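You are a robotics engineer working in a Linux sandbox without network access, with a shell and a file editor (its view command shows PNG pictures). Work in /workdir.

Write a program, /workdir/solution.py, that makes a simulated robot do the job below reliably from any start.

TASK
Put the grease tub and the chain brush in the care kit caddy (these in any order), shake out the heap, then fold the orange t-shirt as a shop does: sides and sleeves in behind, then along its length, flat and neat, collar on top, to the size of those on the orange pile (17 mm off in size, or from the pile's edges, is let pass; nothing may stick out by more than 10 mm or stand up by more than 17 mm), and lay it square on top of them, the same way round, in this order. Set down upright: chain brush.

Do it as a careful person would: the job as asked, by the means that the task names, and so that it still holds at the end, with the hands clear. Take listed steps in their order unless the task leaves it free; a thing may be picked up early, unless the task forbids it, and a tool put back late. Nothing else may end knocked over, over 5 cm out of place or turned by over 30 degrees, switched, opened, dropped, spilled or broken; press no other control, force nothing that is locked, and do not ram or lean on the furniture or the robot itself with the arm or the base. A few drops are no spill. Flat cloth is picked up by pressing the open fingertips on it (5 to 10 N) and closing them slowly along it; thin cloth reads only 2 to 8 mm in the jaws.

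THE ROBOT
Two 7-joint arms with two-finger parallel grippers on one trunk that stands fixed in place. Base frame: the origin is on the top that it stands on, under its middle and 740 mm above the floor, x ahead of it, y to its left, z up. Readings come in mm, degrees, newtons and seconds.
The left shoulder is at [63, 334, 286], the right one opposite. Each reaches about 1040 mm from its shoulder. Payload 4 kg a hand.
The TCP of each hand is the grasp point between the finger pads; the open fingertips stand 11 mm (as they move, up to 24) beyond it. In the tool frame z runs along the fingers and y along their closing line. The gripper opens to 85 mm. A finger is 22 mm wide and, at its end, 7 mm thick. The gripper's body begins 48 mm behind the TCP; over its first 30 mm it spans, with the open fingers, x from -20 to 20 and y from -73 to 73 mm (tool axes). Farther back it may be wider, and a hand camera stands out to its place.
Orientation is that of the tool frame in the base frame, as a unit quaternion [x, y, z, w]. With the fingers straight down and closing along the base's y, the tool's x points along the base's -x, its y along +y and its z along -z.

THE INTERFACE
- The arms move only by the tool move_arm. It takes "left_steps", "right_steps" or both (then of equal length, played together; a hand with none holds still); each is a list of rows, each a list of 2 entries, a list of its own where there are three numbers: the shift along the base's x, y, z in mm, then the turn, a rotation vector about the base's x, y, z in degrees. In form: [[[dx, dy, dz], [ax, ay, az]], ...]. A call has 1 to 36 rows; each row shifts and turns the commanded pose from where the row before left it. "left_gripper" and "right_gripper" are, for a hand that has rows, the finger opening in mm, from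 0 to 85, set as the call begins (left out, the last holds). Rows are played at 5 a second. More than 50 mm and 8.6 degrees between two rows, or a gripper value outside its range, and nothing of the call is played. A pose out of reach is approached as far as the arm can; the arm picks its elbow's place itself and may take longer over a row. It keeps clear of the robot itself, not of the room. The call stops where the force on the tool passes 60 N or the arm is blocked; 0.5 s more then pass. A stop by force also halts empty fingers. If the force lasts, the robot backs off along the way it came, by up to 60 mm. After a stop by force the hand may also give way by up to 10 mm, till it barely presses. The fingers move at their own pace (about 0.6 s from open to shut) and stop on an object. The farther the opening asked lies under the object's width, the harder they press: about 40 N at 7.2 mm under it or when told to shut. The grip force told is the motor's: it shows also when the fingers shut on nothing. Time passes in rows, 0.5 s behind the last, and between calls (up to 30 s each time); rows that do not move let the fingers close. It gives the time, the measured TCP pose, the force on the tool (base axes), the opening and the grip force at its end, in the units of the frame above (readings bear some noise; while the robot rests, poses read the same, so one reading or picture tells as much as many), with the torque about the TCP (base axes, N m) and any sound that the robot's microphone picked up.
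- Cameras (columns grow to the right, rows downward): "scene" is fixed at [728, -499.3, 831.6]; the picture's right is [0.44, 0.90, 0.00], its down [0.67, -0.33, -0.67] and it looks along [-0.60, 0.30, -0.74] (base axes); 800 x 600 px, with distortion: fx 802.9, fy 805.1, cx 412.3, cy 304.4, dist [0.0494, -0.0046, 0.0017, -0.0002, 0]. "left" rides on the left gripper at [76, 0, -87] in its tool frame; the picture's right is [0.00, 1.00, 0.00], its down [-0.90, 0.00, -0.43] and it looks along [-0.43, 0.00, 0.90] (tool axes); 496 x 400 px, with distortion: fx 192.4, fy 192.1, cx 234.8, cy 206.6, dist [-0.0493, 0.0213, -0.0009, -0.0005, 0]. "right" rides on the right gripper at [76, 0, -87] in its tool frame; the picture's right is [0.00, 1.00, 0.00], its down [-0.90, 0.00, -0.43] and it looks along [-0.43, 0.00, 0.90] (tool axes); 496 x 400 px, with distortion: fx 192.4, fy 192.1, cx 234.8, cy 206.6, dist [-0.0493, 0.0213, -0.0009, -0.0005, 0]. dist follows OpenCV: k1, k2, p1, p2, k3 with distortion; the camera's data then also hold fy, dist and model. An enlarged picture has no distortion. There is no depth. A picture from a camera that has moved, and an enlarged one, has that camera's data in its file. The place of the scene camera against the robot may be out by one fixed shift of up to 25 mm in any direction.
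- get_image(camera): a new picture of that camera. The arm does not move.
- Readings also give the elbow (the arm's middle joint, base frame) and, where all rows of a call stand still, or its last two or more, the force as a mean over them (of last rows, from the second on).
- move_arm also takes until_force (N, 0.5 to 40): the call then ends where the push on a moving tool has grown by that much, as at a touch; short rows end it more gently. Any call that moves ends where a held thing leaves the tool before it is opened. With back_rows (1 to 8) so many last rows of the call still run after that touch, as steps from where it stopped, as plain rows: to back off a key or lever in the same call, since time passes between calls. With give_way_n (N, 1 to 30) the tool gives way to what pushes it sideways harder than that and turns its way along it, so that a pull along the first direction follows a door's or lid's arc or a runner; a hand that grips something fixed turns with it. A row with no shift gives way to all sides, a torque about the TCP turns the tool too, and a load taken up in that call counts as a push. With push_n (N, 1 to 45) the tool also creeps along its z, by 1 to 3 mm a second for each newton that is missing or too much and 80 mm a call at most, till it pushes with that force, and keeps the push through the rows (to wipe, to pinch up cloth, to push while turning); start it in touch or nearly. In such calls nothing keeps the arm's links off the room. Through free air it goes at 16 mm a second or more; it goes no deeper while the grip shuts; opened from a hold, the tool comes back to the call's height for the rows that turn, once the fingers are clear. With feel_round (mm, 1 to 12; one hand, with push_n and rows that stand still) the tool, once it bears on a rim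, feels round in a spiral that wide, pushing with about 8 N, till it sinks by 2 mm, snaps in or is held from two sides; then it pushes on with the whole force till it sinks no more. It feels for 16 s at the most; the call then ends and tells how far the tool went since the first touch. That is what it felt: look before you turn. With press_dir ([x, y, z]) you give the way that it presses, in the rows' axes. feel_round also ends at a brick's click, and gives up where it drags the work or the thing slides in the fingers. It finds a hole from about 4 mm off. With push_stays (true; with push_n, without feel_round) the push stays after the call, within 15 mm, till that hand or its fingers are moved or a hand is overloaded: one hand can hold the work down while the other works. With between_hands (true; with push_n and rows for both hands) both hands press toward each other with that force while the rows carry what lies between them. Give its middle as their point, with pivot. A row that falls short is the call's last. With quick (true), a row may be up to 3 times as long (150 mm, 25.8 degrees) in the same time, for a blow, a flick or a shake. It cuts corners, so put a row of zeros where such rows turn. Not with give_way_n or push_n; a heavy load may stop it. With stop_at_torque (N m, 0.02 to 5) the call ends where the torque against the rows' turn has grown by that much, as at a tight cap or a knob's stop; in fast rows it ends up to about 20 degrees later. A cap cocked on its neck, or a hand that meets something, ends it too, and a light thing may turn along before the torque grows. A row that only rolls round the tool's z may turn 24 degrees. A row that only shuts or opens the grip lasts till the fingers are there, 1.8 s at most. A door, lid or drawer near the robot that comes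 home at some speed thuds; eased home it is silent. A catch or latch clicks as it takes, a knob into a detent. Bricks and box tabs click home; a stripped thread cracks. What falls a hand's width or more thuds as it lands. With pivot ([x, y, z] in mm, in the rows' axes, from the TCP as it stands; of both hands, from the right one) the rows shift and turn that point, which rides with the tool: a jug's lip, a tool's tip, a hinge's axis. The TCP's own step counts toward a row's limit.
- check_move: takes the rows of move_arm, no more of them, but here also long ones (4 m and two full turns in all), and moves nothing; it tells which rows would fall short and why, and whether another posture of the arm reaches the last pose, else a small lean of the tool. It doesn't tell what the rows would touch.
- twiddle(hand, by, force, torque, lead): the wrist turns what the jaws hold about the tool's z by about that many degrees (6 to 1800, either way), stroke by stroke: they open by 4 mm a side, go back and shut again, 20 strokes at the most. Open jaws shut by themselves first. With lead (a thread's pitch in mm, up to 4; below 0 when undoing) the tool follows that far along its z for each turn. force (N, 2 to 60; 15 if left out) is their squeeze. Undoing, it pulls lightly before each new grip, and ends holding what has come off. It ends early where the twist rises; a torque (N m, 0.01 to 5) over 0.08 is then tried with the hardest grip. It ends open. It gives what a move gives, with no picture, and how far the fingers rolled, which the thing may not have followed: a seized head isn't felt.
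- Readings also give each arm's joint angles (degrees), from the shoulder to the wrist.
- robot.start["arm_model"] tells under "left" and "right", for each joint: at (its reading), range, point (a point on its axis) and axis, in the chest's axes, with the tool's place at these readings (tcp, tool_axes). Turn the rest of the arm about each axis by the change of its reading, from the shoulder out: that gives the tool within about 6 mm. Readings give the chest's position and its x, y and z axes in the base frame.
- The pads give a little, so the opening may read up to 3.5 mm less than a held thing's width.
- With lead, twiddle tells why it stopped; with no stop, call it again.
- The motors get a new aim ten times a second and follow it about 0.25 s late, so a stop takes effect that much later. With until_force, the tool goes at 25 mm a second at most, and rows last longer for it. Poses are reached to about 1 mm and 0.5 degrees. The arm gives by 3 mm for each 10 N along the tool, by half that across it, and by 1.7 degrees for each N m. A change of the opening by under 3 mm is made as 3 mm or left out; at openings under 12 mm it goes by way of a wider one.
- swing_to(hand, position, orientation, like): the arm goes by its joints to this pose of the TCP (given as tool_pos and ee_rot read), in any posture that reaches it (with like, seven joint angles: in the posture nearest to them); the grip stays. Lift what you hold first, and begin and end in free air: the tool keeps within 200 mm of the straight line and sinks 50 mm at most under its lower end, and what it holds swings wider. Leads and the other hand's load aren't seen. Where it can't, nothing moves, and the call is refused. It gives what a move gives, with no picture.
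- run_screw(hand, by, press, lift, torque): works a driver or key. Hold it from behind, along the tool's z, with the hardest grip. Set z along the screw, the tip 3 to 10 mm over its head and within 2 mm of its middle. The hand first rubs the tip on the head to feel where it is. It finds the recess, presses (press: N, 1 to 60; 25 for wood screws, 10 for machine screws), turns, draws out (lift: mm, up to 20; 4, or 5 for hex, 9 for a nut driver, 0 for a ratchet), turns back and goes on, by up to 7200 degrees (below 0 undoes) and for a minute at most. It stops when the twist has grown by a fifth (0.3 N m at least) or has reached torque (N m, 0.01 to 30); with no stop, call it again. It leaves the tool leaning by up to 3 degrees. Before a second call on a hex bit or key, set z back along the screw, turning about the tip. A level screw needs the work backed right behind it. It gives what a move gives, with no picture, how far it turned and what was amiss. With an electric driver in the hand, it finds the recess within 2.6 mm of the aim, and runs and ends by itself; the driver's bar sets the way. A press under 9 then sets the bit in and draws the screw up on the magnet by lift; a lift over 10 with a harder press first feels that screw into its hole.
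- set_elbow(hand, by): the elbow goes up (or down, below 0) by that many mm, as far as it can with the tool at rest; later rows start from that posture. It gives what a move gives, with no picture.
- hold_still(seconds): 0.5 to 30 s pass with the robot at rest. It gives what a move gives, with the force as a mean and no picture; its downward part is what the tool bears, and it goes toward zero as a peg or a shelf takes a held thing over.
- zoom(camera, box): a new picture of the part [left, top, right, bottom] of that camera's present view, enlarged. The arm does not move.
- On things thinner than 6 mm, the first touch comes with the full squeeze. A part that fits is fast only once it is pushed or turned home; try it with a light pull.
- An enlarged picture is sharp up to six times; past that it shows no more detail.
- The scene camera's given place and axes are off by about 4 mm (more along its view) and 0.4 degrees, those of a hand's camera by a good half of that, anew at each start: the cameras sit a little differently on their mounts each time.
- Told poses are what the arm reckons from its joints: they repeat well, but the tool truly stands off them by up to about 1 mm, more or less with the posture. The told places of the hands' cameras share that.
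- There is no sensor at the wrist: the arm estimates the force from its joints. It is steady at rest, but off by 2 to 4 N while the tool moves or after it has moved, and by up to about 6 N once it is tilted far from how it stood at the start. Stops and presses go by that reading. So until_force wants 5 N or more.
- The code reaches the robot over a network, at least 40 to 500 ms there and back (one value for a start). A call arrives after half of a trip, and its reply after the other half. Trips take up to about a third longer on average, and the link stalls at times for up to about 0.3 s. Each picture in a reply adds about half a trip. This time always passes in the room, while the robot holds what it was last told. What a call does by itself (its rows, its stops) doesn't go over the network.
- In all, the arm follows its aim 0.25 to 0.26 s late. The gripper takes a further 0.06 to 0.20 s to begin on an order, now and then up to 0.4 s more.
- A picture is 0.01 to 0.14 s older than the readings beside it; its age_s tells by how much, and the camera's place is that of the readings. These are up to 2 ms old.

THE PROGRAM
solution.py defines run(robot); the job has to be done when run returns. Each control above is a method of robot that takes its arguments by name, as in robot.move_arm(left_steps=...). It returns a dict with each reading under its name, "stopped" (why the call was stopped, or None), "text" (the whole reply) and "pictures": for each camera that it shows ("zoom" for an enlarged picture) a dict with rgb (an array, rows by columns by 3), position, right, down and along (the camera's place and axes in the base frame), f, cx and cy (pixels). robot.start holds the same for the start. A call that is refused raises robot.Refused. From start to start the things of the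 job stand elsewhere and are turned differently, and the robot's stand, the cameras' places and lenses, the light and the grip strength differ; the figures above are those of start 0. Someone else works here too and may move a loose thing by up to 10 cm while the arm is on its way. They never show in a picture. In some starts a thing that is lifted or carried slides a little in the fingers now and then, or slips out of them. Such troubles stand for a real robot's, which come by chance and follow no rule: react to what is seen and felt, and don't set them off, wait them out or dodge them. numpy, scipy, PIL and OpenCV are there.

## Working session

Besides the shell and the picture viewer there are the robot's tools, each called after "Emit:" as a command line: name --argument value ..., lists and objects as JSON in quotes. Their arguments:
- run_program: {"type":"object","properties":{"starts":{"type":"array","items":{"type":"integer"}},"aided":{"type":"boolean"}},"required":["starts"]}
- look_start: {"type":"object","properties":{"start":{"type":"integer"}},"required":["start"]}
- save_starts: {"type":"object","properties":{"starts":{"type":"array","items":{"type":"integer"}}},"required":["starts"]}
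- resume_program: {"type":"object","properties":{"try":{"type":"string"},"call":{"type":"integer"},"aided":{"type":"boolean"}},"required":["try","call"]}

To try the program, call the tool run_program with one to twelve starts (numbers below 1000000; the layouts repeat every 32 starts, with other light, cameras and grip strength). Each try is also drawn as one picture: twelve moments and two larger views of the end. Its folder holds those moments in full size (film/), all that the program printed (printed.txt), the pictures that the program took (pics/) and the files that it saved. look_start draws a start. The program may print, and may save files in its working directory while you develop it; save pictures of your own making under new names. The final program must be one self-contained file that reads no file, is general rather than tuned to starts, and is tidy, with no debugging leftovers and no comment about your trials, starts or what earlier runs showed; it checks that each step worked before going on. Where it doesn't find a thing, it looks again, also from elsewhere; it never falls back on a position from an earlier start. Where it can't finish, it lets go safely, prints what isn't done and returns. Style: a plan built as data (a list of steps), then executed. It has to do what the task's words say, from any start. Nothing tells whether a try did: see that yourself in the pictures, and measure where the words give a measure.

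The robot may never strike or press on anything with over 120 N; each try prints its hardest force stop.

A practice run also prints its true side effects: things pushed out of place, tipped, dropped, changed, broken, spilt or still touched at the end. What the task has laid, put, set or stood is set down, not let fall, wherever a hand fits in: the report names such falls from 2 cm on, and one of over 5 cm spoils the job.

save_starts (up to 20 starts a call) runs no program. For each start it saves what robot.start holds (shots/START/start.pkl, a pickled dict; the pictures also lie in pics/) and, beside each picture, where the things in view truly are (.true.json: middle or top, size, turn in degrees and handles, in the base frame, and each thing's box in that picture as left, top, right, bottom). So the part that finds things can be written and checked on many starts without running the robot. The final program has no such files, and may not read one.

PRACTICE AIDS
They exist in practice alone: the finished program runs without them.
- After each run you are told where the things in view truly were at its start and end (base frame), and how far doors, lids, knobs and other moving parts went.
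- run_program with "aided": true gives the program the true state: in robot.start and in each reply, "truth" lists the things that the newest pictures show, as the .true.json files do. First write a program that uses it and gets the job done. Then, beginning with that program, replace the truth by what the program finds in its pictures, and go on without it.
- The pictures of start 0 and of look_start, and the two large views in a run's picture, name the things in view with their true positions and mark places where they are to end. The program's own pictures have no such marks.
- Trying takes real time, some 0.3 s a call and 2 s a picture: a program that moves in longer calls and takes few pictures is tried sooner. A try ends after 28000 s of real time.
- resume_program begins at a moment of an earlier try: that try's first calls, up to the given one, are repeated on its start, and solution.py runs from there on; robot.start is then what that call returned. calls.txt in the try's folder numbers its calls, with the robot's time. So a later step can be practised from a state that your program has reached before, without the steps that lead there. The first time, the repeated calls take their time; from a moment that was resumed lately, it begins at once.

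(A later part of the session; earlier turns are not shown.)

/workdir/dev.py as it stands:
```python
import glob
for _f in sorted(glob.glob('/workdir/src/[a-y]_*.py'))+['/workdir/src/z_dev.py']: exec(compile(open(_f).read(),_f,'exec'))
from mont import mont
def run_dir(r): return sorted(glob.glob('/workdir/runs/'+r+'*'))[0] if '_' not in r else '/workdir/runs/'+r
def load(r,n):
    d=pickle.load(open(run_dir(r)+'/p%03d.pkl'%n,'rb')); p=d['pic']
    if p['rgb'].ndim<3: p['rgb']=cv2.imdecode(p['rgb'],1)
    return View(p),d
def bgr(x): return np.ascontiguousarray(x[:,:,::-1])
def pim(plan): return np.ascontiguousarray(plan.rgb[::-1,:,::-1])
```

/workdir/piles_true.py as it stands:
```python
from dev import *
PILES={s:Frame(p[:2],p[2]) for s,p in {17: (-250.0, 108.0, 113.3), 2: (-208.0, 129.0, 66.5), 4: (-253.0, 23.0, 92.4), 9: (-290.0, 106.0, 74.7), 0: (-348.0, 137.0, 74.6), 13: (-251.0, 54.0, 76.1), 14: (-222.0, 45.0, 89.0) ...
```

View /workdir/v/a.png

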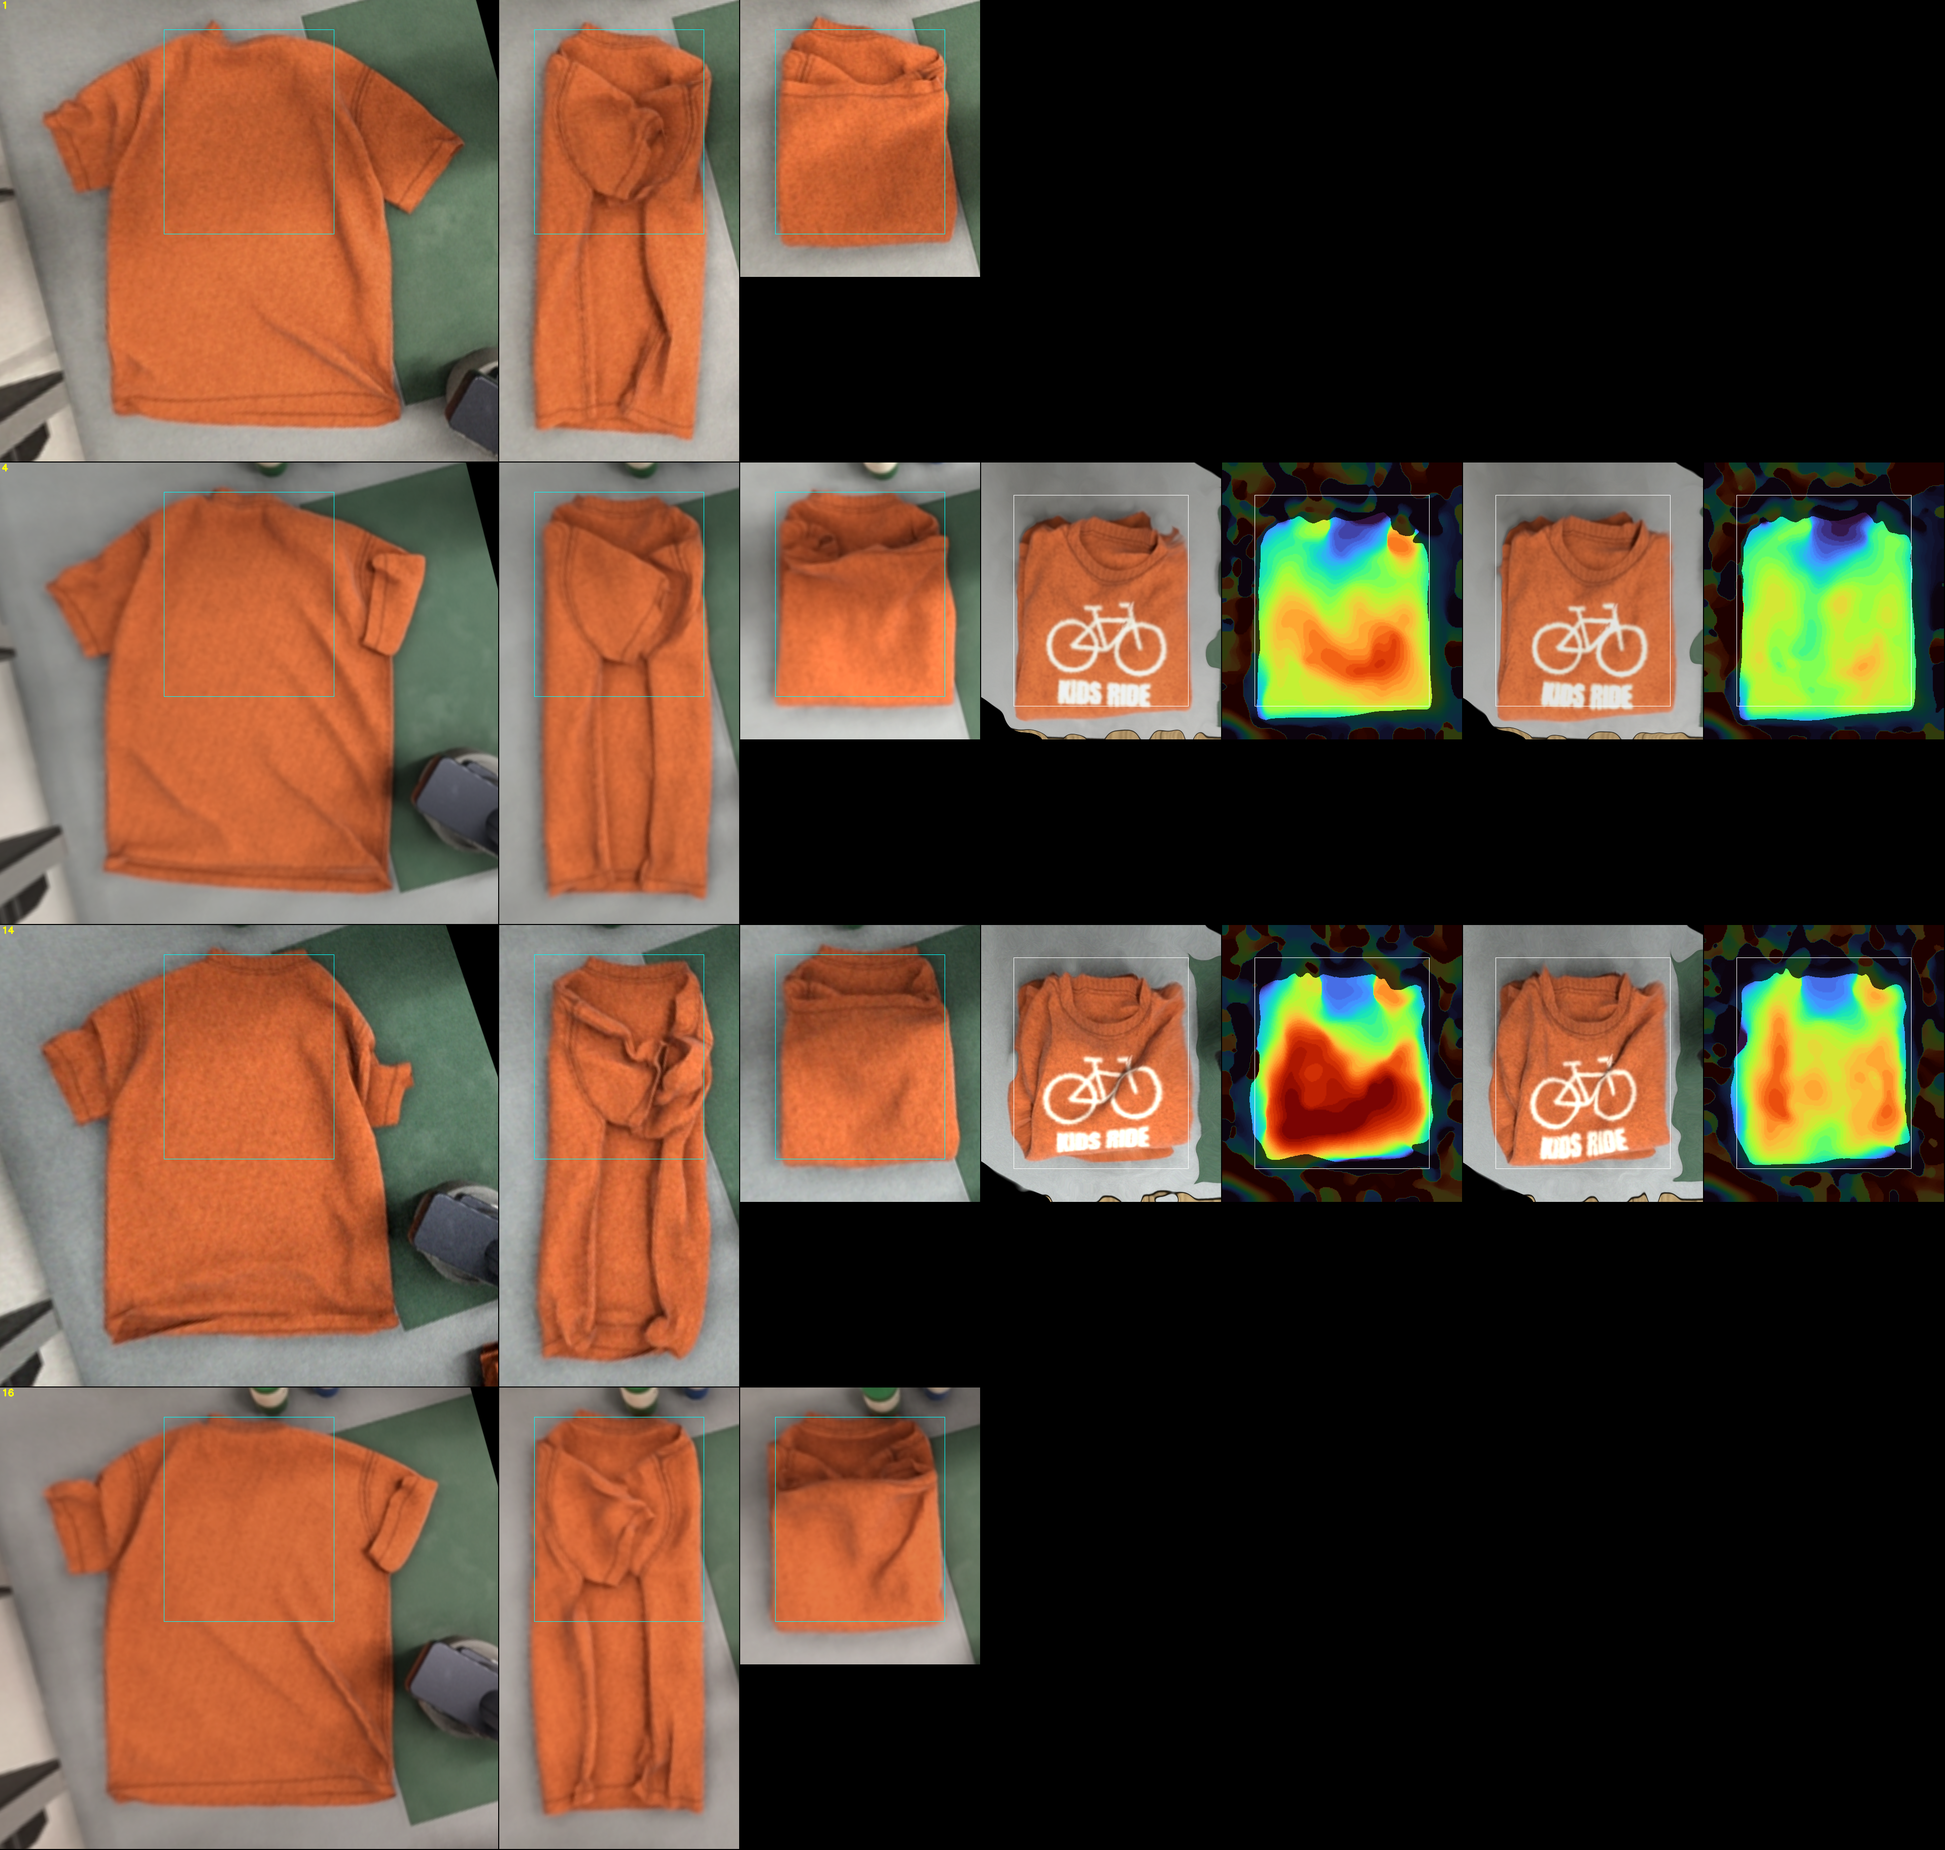

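```bash
cd /workdir && for s in 1 16 0 18; do echo "--- $s"; grep -a "^pile" runs/053_start$s/log.txt; sed -n '/== lay the shirt on the pile/,$p' runs/053_start$s/log.txt | grep -av " pic " | cut -c1-210 | tail -12; done
```

```text
--- 1
pile [-174.   32.] 81.8 2.2
#142 l  1 r 23 t307.3 [-256, 38, 265, -179, 0, 0] e1.4 F [0, -1, 0] gap 7.6  sw-5 q 120 -7 -25 115 -3 70 79 
#142 r  1 r 23 t307.3 [-112, 42, 265, 181, -17, -17] e1.0 F [0, -1, 1] gap 8.1  sw-62 q 43 49 -88 88 30 74 6 
#143 l 14 r 52 t311.6 [-278, -191, 262, -188, 0, 0] e1.8 F [1, -2, 0] gap 7.6  sw14 q 128 26 -27 79 11 76 77 
#143 r 14 r 52 t311.6 [-135, -208, 261, 172, 14, -52] e1.4 F [1, 0, 0] gap 7.6  sw-64 q 75 62 -77 78 6 87 -18 TIGHT {'post': (5, 9)}
#144 l 20 r 83 t317.3 [-253, -20, 74, -188, 0, -1] e3.6 F [1, -4, 8] gap 8.7  sw10 q 127 22 -24 129 18 30 67 TIGHT {'other arm': (7, 13)}
#144 r 20 r 83 t317.3 [-112, -37, 74, 172, 0, -30] e2.4 F [-1, -5, 5] gap 8.5  sw-57 q 61 64 -66 92 30 67 -2 TIGHT {'post': (-2, 15), 'other arm': (7, 13)}
#147 l  2 r 19 t319.1 [-253, -18, 75, -188, 0, 0] e1.4 F [1, -1, 2] gap 39.6  sw10 q 126 22 -25 129 17 30 67 
#147 r  2 r 19 t319.1 [-111, -36, 80, 171, 0, -30] e1.1 F [0, 0, 0] gap 40.5  sw-56 q 61 63 -66 92 29 67 -3 TIGHT {'post': (7, 0)}
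   > right hand out of reach, approached as far as the arm can: row 5 (row 5: the arm would meet the other arm; short by 11.0 mm and 0.0 degrees)
#148 l 10 r 25 t322.2 [-245, 38, 75, -188, 0, 0] e55.6 F [1, 0, 0] gap 39.6  sw0 q 147 14 0 139 0 25 86 TIGHT {'other arm': (0, 5)}
#148 r 10 r 25 t322.2 [-105, 7, 81, 171, 0, -30] e56.2 F [0, -1, 1] gap 40.5  sw-58 q 58 65 -67 86 30 72 1 TIGHT {'post': (8, 0), 'other arm': (0, 5)}
TROUBLE a pose was out of reach
--- 16
pile [-269.  125.] 81.3 1.4
#138 elbow left by 5 sw 13 -> 3 want 5 [153.  11. -13.  98.   3.  71.  67.] 288.8 [ 1.1  0.1 -1.1  0.4  0.3 -0. ]  []
#139 l  2 r 34 t290.5 [-374, -84, 261, -188, 0, 0] e0.8 F [0, 1, 2] gap 6.9  sw4 q 152 15 -12 93 3 71 67 
#139 r  2 r 34 t290.5 [-232, -107, 261, 171, -21, -21] e0.7 F [0, 0, -3] gap 5.1  sw-19 q 81 26 -39 91 -12 55 17 
#140 elbow right by -21 sw -19 -> -31 want -32 [ 72.  32. -57.  91.   1.  54.   5.] 292.9 [ 0.1 -0.7 -0.6 -0.   0.4 -0.1]  []
#141 l 19 r 83 t297.3 [-347, 87, 73, -188, 0, 0] e1.4 F [-1, -2, 8] gap 7.2  sw6 q 158 16 -19 139 13 25 44 
#141 r 19 r 83 t297.3 [-205, 65, 73, 171, -17, -17] e1.0 F [-1, -1, 1] gap 6.3  sw-35 q 67 52 -44 87 14 46 19 
#144 l  2 r 25 t298.9 [-346, 88, 75, -188, 0, 0] e1.5 F [-2, 1, 4] gap 40.5  sw6 q 158 16 -19 138 12 26 44 
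#144 r  2 r 25 t298.9 [-205, 65, 79, 171, -17, -17] e0.6 F [-1, 0, -2] gap 40.5  sw-35 q 67 52 -44 87 14 47 18 
   > right hand out of reach, approached as far as the arm can: row 3 (row 3: the arm would meet the other arm; short by 10.0 mm and 0.0 degrees)
#145 l  9 r 20 t300.7 [-341, 121, 75, -188, 0, 0] e55.8 F [-1, -1, 2] gap 40.5  sw2 q 171 12 -9 143 5 24 48 TIGHT {'joints': (3, 4), 'other arm': (-17, 6)}
#145 r  9 r 20 t300.7 [-202, 89, 80, 171, -17, -17] e59.2 F [-2, -1, -2] gap 40.5  sw-35 q 66 53 -44 84 14 50 20 TIGHT {'other arm': (-17, 6)}
TROUBLE a pose was out of reach
--- 0
pile [-348.  137.] 74.6 1.4
#150 elbow right by -41 sw -28 -> -49 want -48 [ 83.  47. -67.  71.  33.  65. -22.] 332.5 [ 0.3 -0.   0.2 -0.1 -0.1 -0. ]  []
#151 l  2 r 32 t333.5 [-476, -59, 262, -195, 0, 0] e0.4 F [1, 0, -1] gap 2.5  sw11 q 157 21 -25 86 9 74 56 
#151 r  2 r 32 t333.5 [-338, -97, 262, 164, -21, -12] e0.9 F [2, 0, 3] gap 3.2  sw-47 q 86 45 -65 72 32 63 -25 
#152 elbow right by -44 sw -48 -> -68 want -64 [ 84.  56. -85.  72.  52.  72. -36.] 336.1 [ 0.8  0.1 -0.1 -0.1 -0.1 -0. ]  []
#153 l 19 r 55 t340.6 [-430, 108, 74, -195, 0, 0] e1.8 F [1, -2, 2] gap 2.9  sw12 q 166 22 -29 131 22 30 26 
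#153 r 19 r 55 t340.6 [-293, 70, 74, 164, -23, -6] e2.1 F [1, -3, 4] gap 3.2  sw-67 q 66 69 -75 86 67 53 -28 
#156 l  2 r 10 t342.0 [-430, 109, 76, -195, 0, 0] e0.5 F [1, 0, -1] gap 39.5  sw12 q 166 22 -30 131 22 31 26 
#156 r  2 r 10 t342.0 [-293, 71, 78, 164, -23, -6] e0.4 F [2, 0, -2] gap 40.1  sw-66 q 67 69 -75 85 66 54 -27 
   > right hand out of reach, approached as far as the arm can: row 1 (row 1: the arm would meet the other arm; short by 10.0 mm and 0.0 degrees)
#157 l  9 r  5 t342.8 [-426, 119, 75, -195, 0, 0] e64.8 F [0, -1, -1] gap 39.5  sw12 q 167 21 -30 132 22 30 25 TIGHT {'other arm': (4, 9)}
#157 r  9 r  5 t342.8 [-292, 72, 78, 164, -23, -6] e69.9 F [1, 0, -1] gap 40.1  sw-67 q 66 69 -75 85 66 54 -27 TIGHT {'other arm': (4, 9)}
TROUBLE a pose was out of reach
--- 18
pile [-190.   70.] 65.5 1.6
#138 r  4 r 34 t333.3 [-123, 31, 266, 173, -17, -4] e1.7 F [0, 0, 0] gap 5.2  sw-24 q 52 22 -59 96 9 58 16 
#139 l 12 r 41 t337.2 [-352, -99, 261, -205, 0, 0] e2.8 F [0, 2, 0] gap 6.4  sw9 q 138 17 -25 92 7 72 84 
#139 r 12 r 41 t337.2 [-212, -163, 262, 156, -7, -29] e1.4 F [-2, -1, 2] gap 5.2  sw-32 q 82 36 -51 82 -2 69 -15 
#140 elbow right by -37 sw -32 -> -50 want -48 [ 76.  46. -72.  82.  15.  71. -30.] 339.9 [ 1.7  0.7  0.4  0.5  0.4 -0.1]  []
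#141 l 19 r 75 t344.5 [-280, 59, 72, -205, 0, 0] e1.9 F [-1, -2, 2] gap 6.8  sw7 q 138 16 -22 140 15 24 75 
#141 r 19 r 75 t344.5 [-139, -5, 73, 156, -7, -29] e1.6 F [-2, -1, 1] gap 5.6  sw-54 q 59 63 -63 90 27 61 -11 
#144 l  2 r 14 t346.7 [-280, 60, 75, -205, 0, 0] e2.6 F [-1, 0, 0] gap 39.6  sw7 q 137 15 -23 140 14 25 76 
#144 r  2 r 14 t346.7 [-140, -5, 81, 156, -8, -29] e1.4 F [-1, 0, 0] gap 40.4  sw-53 q 59 62 -64 90 26 62 -11 
   > left hand out of reach, approached as far as the arm can: row 3 (row 3: joint 4 at its end (1 is at the shoulder); short by 3.0 mm and 0.0 degrees)
#145 l  9 r 12 t348.2 [-266, 87, 75, -205, 0, 0] e56.7 F [0, -1, 1] gap 40.0  sw11 q 123 15 -38 145 23 25 66 TIGHT {'joints': (-11, 4)}
#145 r  9 r 12 t348.2 [-126, 25, 81, 156, -7, -29] e55.8 F [-2, -1, 0] gap 40.4  sw-54 q 56 63 -63 87 26 65 -7 
TROUBLE a pose was out of reach
```

```bash
cd /workdir && cat fake.py; python3 - <<'E'
import pickle,numpy as np
exec(open('fake.py').read().split("if __name__")[0])
print([(s,*p.origin.round().astype(int).tolist(),round(p.angle)) for s,p in sorted(PILES.items())])
E
```

```text
exec(open('/workdir/piles_true.py').read())
class Fake(Arms):
    def __init__(self,aim,sw):
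        self.chain={h:Chain(h,DEV_MODEL[h]) for h in HANDS}; self.things=np.zeros((0,7)); self.aim={h:np.array(aim[h],float) for h in HANDS}
        self.J={h:self.chain[h].posture(self.aim[h],sw[h]) for h in HANDS}; self.g={h:6 for h in HANDS}; self.worst={}; self.calls=0; self.maxj={h:np.zeros(7) for h in HANDS}
    def joints(self,h): return self.J[h]
    def gap(self,h): return self.g[h]
    def measured(self,h): return self.aim[h].copy()
    def note(self):
        sw={h:self.chain[h].swivel(self.J[h]) for h in HANDS}
        for h in HANDS:
            c=clearances(h,self.aim[h],self.g[h],sw[h],self.things,self.other_arm(h)); self.maxj[h]=np.maximum(self.maxj[h],abs(self.J[h]))
            for k,v in c.items():
                if v[0]<self.worst.get(h[0]+'.'+k,(12,))[0]: self.worst[h[0]+'.'+k]=(int(v[0]),self.aim[h].round().astype(int).tolist(),int(sw[h]))
    def go(self,paths,step=STEP,grip=None,**o):
        ch=self.cut({h:np.atleast_2d(p) for h,p in paths.items()},step); self.calls+=1
        for h in ch:
            if grip is not None: self.g[h]=grip
        for i in range(1,len(next(iter(ch.values())))):
            for h in ch: self.J[h]=self.chain[h].follow(self.J[h],self.aim[h],[ch[h][i]])[0]; self.aim[h]=ch[h][i].copy()
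            self.note()
    def swing(self,h,q,swivel=0.): self.aim[h]=np.array(q,float); self.J[h]=self.chain[h].posture(self.aim[h],swivel); self.calls+=1; self.note()
    def set_elbow(self,h,s): self.swing(h,self.aim[h],s)
class J: pass
if __name__=='__main__':
  import sys
  for s,p in sorted(PILES.items(),key=lambda i:i[1].origin[1]):
    if sys.argv[1:] and str(s) not in sys.argv[1:]: continue
    job=J(); M=Frame((200,190),168); st=abreast(M,130,60); job.shirt=M; job.width=130
    job.arms=A=Fake({h:[*st[h],0,0] for h in HANDS},{'left':0,'right':-50}); job.pile=p; t=time.time(); L=[]
    import dev; dev.shots=lambda A,*a: L.append([(A.aim[h][4:]@np.c_[p.across,p.along]).round().astype(int).tolist() for h in HANDS]); lay_on_pile.__globals__['shots']=dev.shots
    A.grip=lambda hs,o,**k: A.g.update({h:o for h in hs}); lay_on_pile(job)
    print(s,p.place(0,-107).round(),round(p.angle),A.calls,'%.1fs'%(time.time()-t),L,str({k:v for k,v in A.worst.items() if v[0]<8}).replace(' ',''))
[(0, -348, 137, 75), (2, -208, 129, 66), (4, -253, 23, 92), (8, -174, 49, 66), (9, -290, 106, 75), (13, -251, 54, 76), (14, -222, 45, 89), (17, -250, 108, 113), (18, -190, 70, 66), (20, -306, 100, 102)]
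```

```bash
cd /workdir && grep -a "elbow right" runs/053_*/log.txt | awk '{split($0,a,"sw "); split(a[2],b," "); d=b[3]-b[5]; if (d>9||d<-9) print}' | sed 's/runs.053_//; s/log.txt://' | cut -c1-200 | head -20; echo; grep -ac "elbow right" runs/053_*/log.txt | tr '\n' ' ' | sed 's/runs.053_//g; s/.log.txt//g'; echo; sed -n '/== fold the shirt along/,/== lay the shirt on the pile/p' runs/053_start4/log.txt | grep -av " pic " | cut -c1-170 | sed 's/ r *[0-9]* t/ t/'
```

```text
start8/#126 elbow right by -24 sw -37 -> -38 want -48 [ 28.  44. -53.  69.  13.  94. 109.] 291.2 [ 0.7  0.1  0.9 -0.1 -0.5 -0.1]  []

start0:4 start1:6 start13:0 start14:6 start16:3 start18:5 start2:5 start20:1 start3:2 start4:7 start8:9 start9:8 
grips [[54.0, -434.0], [-69.0, -435.0]] [ 78. -93.]
#93 l 32 t219.9 [-26, 301, 101, 76, -13, -13] e0.9 F [0, -3, -2] gap 30.4  sw-11 q 55 16 40 137 -20 49 -28 
#93 r 32 t219.9 [-58, 180, 99, 256, 2, 4] e1.2 F [-2, 0, -1] gap 29.6  sw-20 q 70 39 -31 92 28 55 98 
#94 l  5 t221.6 [-24, 301, 6, 75, -12, -13] e3.8 F [1, -2, 7] gap 38.0  sw-13 q 40 35 24 142 -43 29 -5 
#94 r  5 t221.6 [-59, 182, 4, 256, 2, 4] e4.1 F [-1, 1, 8] gap 35.9  sw-20 q 73 48 -26 95 35 43 92 
#95 l  2 t227.4 [-28, 301, 7, 76, -13, -13] e4.8 F [-3, 1, 17] gap 3.2  sw-13 q 41 34 25 143 -42 29 -6 
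#95 r  2 t227.4 [-60, 181, 3, 256, 2, 4] e2.9 F [1, 0, 5] gap 2.5  sw-20 q 73 48 -26 95 35 43 92 
variant hem -55
#96 l 22 t232.9 [331, 212, 18, 76, -17, -17] e1.0 F [-1, -1, -1] gap 3.2  sw-23 q 54 61 28 66 -38 81 -51 
#96 r 22 t232.9 [301, 90, 18, 256, 0, 0] e1.1 F [-2, 2, 0] gap 2.1  sw-12 q 22 31 -22 136 38 18 131 
#97 l  2 t234.3 [330, 212, 18, 76, -17, -17] e0.9 F [-2, -1, 0] gap 30.4  sw-23 q 54 61 28 66 -38 81 -51 
#97 r  2 t234.3 [300, 91, 18, 256, 0, 0] e0.1 F [-2, 2, 0] gap 30.0  sw-12 q 22 31 -22 135 38 18 131 
#98 l 24 t240.1 [211, 287, 250, 0, 0, 0] e0.8 F [1, -1, 0] gap 30.4  sw-8 q 63 15 26 96 -7 70 9 
#98 r 24 t240.1 [380, 1, 261, 120, 0, 0] e1.2 F [-1, 2, -1] gap 30.0  sw10 q -20 -12 -28 119 -5 71 68 
#99 l  6 t242.1 [30, 195, 385, -40, 0, 0] e0.7 F [1, 0, 0] gap 30.4  sw4 q 80 -11 11 97 2 93 16 
#100 swing left [ 80. -11.  12.  98.   2.  94.  17.] [144. -11.  -1.  97.   0.  94.  20.] 245.8 [-0.1  0.1  0.3  0.2  0.2  0. ]  gap 30.4
#101 l  2 t246.8 [-252, 2, 368, -120, 0, 0] e0.7 F [0, 0, 0] gap 30.4  sw0 q 143 -4 -2 95 0 89 18 
#103 l  2 t248.0 [-228, -26, 309, -120, 0, 0] e0.6 F [3, -1, 1] gap 30.4  sw0 q 140 0 -1 102 0 78 23 
pile [-254.   22.] 92.7 1.8
#106 l  4 t250.0 [-232, 45, 386, -120, 0, 0] e1.4 F [-1, 1, 1] gap 30.4  sw0 q 143 -11 0 97 0 93 21 
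#107 swing left [144. -11.  -0.  97.  -0.  94.  21.] [ 68. -11.   3.  97.   0.  94.  20.] 254.2 [-0.3  0.5  0.4 -0.1 -0.2 -0.2]  gap 30.4
#108 l 20 t259.1 [264, 187, 288, -90, 0, 0] e1.9 F [-1, 0, 1] gap 30.4  sw-1 q 58 21 3 79 -1 79 80 
#108 r 20 t259.1 [451, -42, 260, 20, 0, 0] e1.7 F [-2, 1, 1] gap 30.0  sw10 q -47 -10 -35 118 -6 70 -9 
shoulders [-94.  88.] -15.0 opening 60.0 fold -233.0
#111 l  4 t261.9 [248, 37, 240, -104, 0, 0] e0.9 F [0, -1, 0] gap 60.4  sw1 q 72 27 -1 77 0 74 75 
#112 r 22 t267.8 [390, 206, 235, 174, 0, 0] e1.4 F [-1, 1, 0] gap 60.4  sw-30 q -12 28 -61 94 26 72 74 
#113 swing right [-12.  28. -61.  94.  26.  73.  74.] [ 27.  17.  -2.  96.   0.  67. 100.] 271.3 [-0.2 -0.7  0.6 -0.  -0.   0.1]  gap 60.0
#114 r  3 t272.5 [385, 249, 219, 196, -3, 2] e1.1 F [-2, 1, 0] gap 60.0  sw-3 q 23 22 -7 90 -1 66 121 
#115 elbow right by -33 sw -4 -> -32 want -32 [ -7.  33. -57.  90.  26.  71.  97.] 275.8 [-0.1  0.5 -0.3  0.1  0.  -0. ]  []
#116 l  6 t278.4 [294, 53, 167, -104, 0, 0] e0.7 F [2, 0, 0] gap 60.4  sw1 q 69 35 0 78 0 65 79 
#116 r  6 t278.4 [368, 237, 160, 236, 0, 0] e0.5 F [-1, 2, 2] gap 60.0  sw-39 q -5 40 -62 97 38 67 122 
#117 elbow right by 18 sw -39 -> -32 want -32 [ -2.  36. -54.  98.  32.  64. 128.] 279.6 [-0.   0.3 -0.1  0.   0.  -0.2]  []
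#118 l  6 t281.4 [320, 77, 40, -104, 0, 0] e0.2 F [-1, 1, 2] gap 60.4  sw2 q 65 46 -1 83 1 50 82 
#118 r  6 t281.4 [357, 216, 40, 256, -6, -23] e0.6 F [1, 2, 1] gap 60.0  sw-42 q 7 60 -49 81 35 80 147 
#119 l  5 t283.1 [321, 77, 2, -104, 0, 0] e8.2 F [-1, 1, 13] gap 61.6  sw1 q 65 50 0 83 0 46 82 TIGHT {'things': (0, 5)}
#119 r  5 t283.1 [356, 217, 3, 256, -6, -23] e4.1 F [-1, 1, 10] gap 61.2  sw-42 q 8 64 -48 82 37 76 147 
#120 l  1 t284.4 [315, 79, 1, -104, 0, 0] e5.0 F [0, -1, 8] gap 47.1  sw1 q 65 49 0 85 0 44 82 TIGHT {'things': (2, 0)}
#120 r  1 t284.4 [349, 220, 5, 256, -6, -23] e4.0 F [1, 1, 7] gap 46.0  sw-42 q 8 64 -48 82 37 76 146 
#121 l  1 t285.7 [308, 80, 3, -104, 0, 0] e4.3 F [3, -1, 6] gap 31.9  sw1 q 65 48 0 87 0 43 82 
#121 r  1 t285.7 [343, 221, 7, 256, -6, -23] e4.1 F [-1, 2, 9] gap 27.6  sw-43 q 9 64 -48 82 36 76 146 
#122 l  1 t287.1 [305, 81, 8, -104, 1, 0] e9.2 F [2, -1, 10] gap 16.0  sw1 q 65 47 0 88 0 42 82 
#122 r  1 t287.1 [337, 223, 8, 256, -6, -23] e4.5 F [1, -1, 8] gap 13.7  sw-42 q 10 63 -48 82 36 76 145 
#123 l  1 t288.4 [302, 82, 9, -105, 1, 0] e9.7 F [2, -2, 12] gap 6.5  sw1 q 65 47 0 89 1 42 82 
#123 r  1 t288.4 [335, 223, 8, 256, -6, -23] e4.3 F [1, 0, 8] gap 8.4  sw-42 q 10 63 -48 82 36 76 145 
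#124 l 16 t293.4 [135, 124, 240, -105, 0, 0] e0.8 F [1, 0, -2] gap 6.1  sw1 q 66 9 -3 104 0 65 79 
#124 r 16 t293.4 [172, 264, 241, 255, -12, -21] e0.7 F [-1, 0, 0] gap 8.0  sw-46 q 25 50 -57 61 20 99 135 
```

```bash
cd /workdir && python3 st.py 053 1.75 a; grep -a "^frame" runs/053_*/log.txt | sed 's/runs.053_//; s/log.txt://'
```

```text
start0/frame [343. 138.] -16.9 misfit [ 4.5  6.5 11.6]
start1/frame [451. 152.] -14.9 misfit [3.  4.6 8.1]
start13/frame [359. 121.] -17.7 misfit [2.4 5.9 8.7]
start14/frame [353. 118.] -19.4 misfit [ 2.1  6.3 15.5]
start16/frame [340. 145.] -16.1 misfit [1.5 2.6 3.7]
start18/frame [418. 137.] -16.2 misfit [0.7 2.5 4.7]
start2/frame [376. 141.] -16.3 misfit [1.8 2.6 3.2]
start20/frame [375. 142.] -18.3 misfit [ 1.8  5.  11.5]
start3/frame [345. 137.] -16.0 misfit [3.3 5.  5.8]
start4/frame [380. 140.] -14.4 misfit [2.1 4.8 7.4]
start8/frame [418. 130.] -19.2 misfit [ 2.2  4.7 12.4]
start9/frame [376. 172.] -10.6 misfit [ 3.4  7.6 11.6]
```

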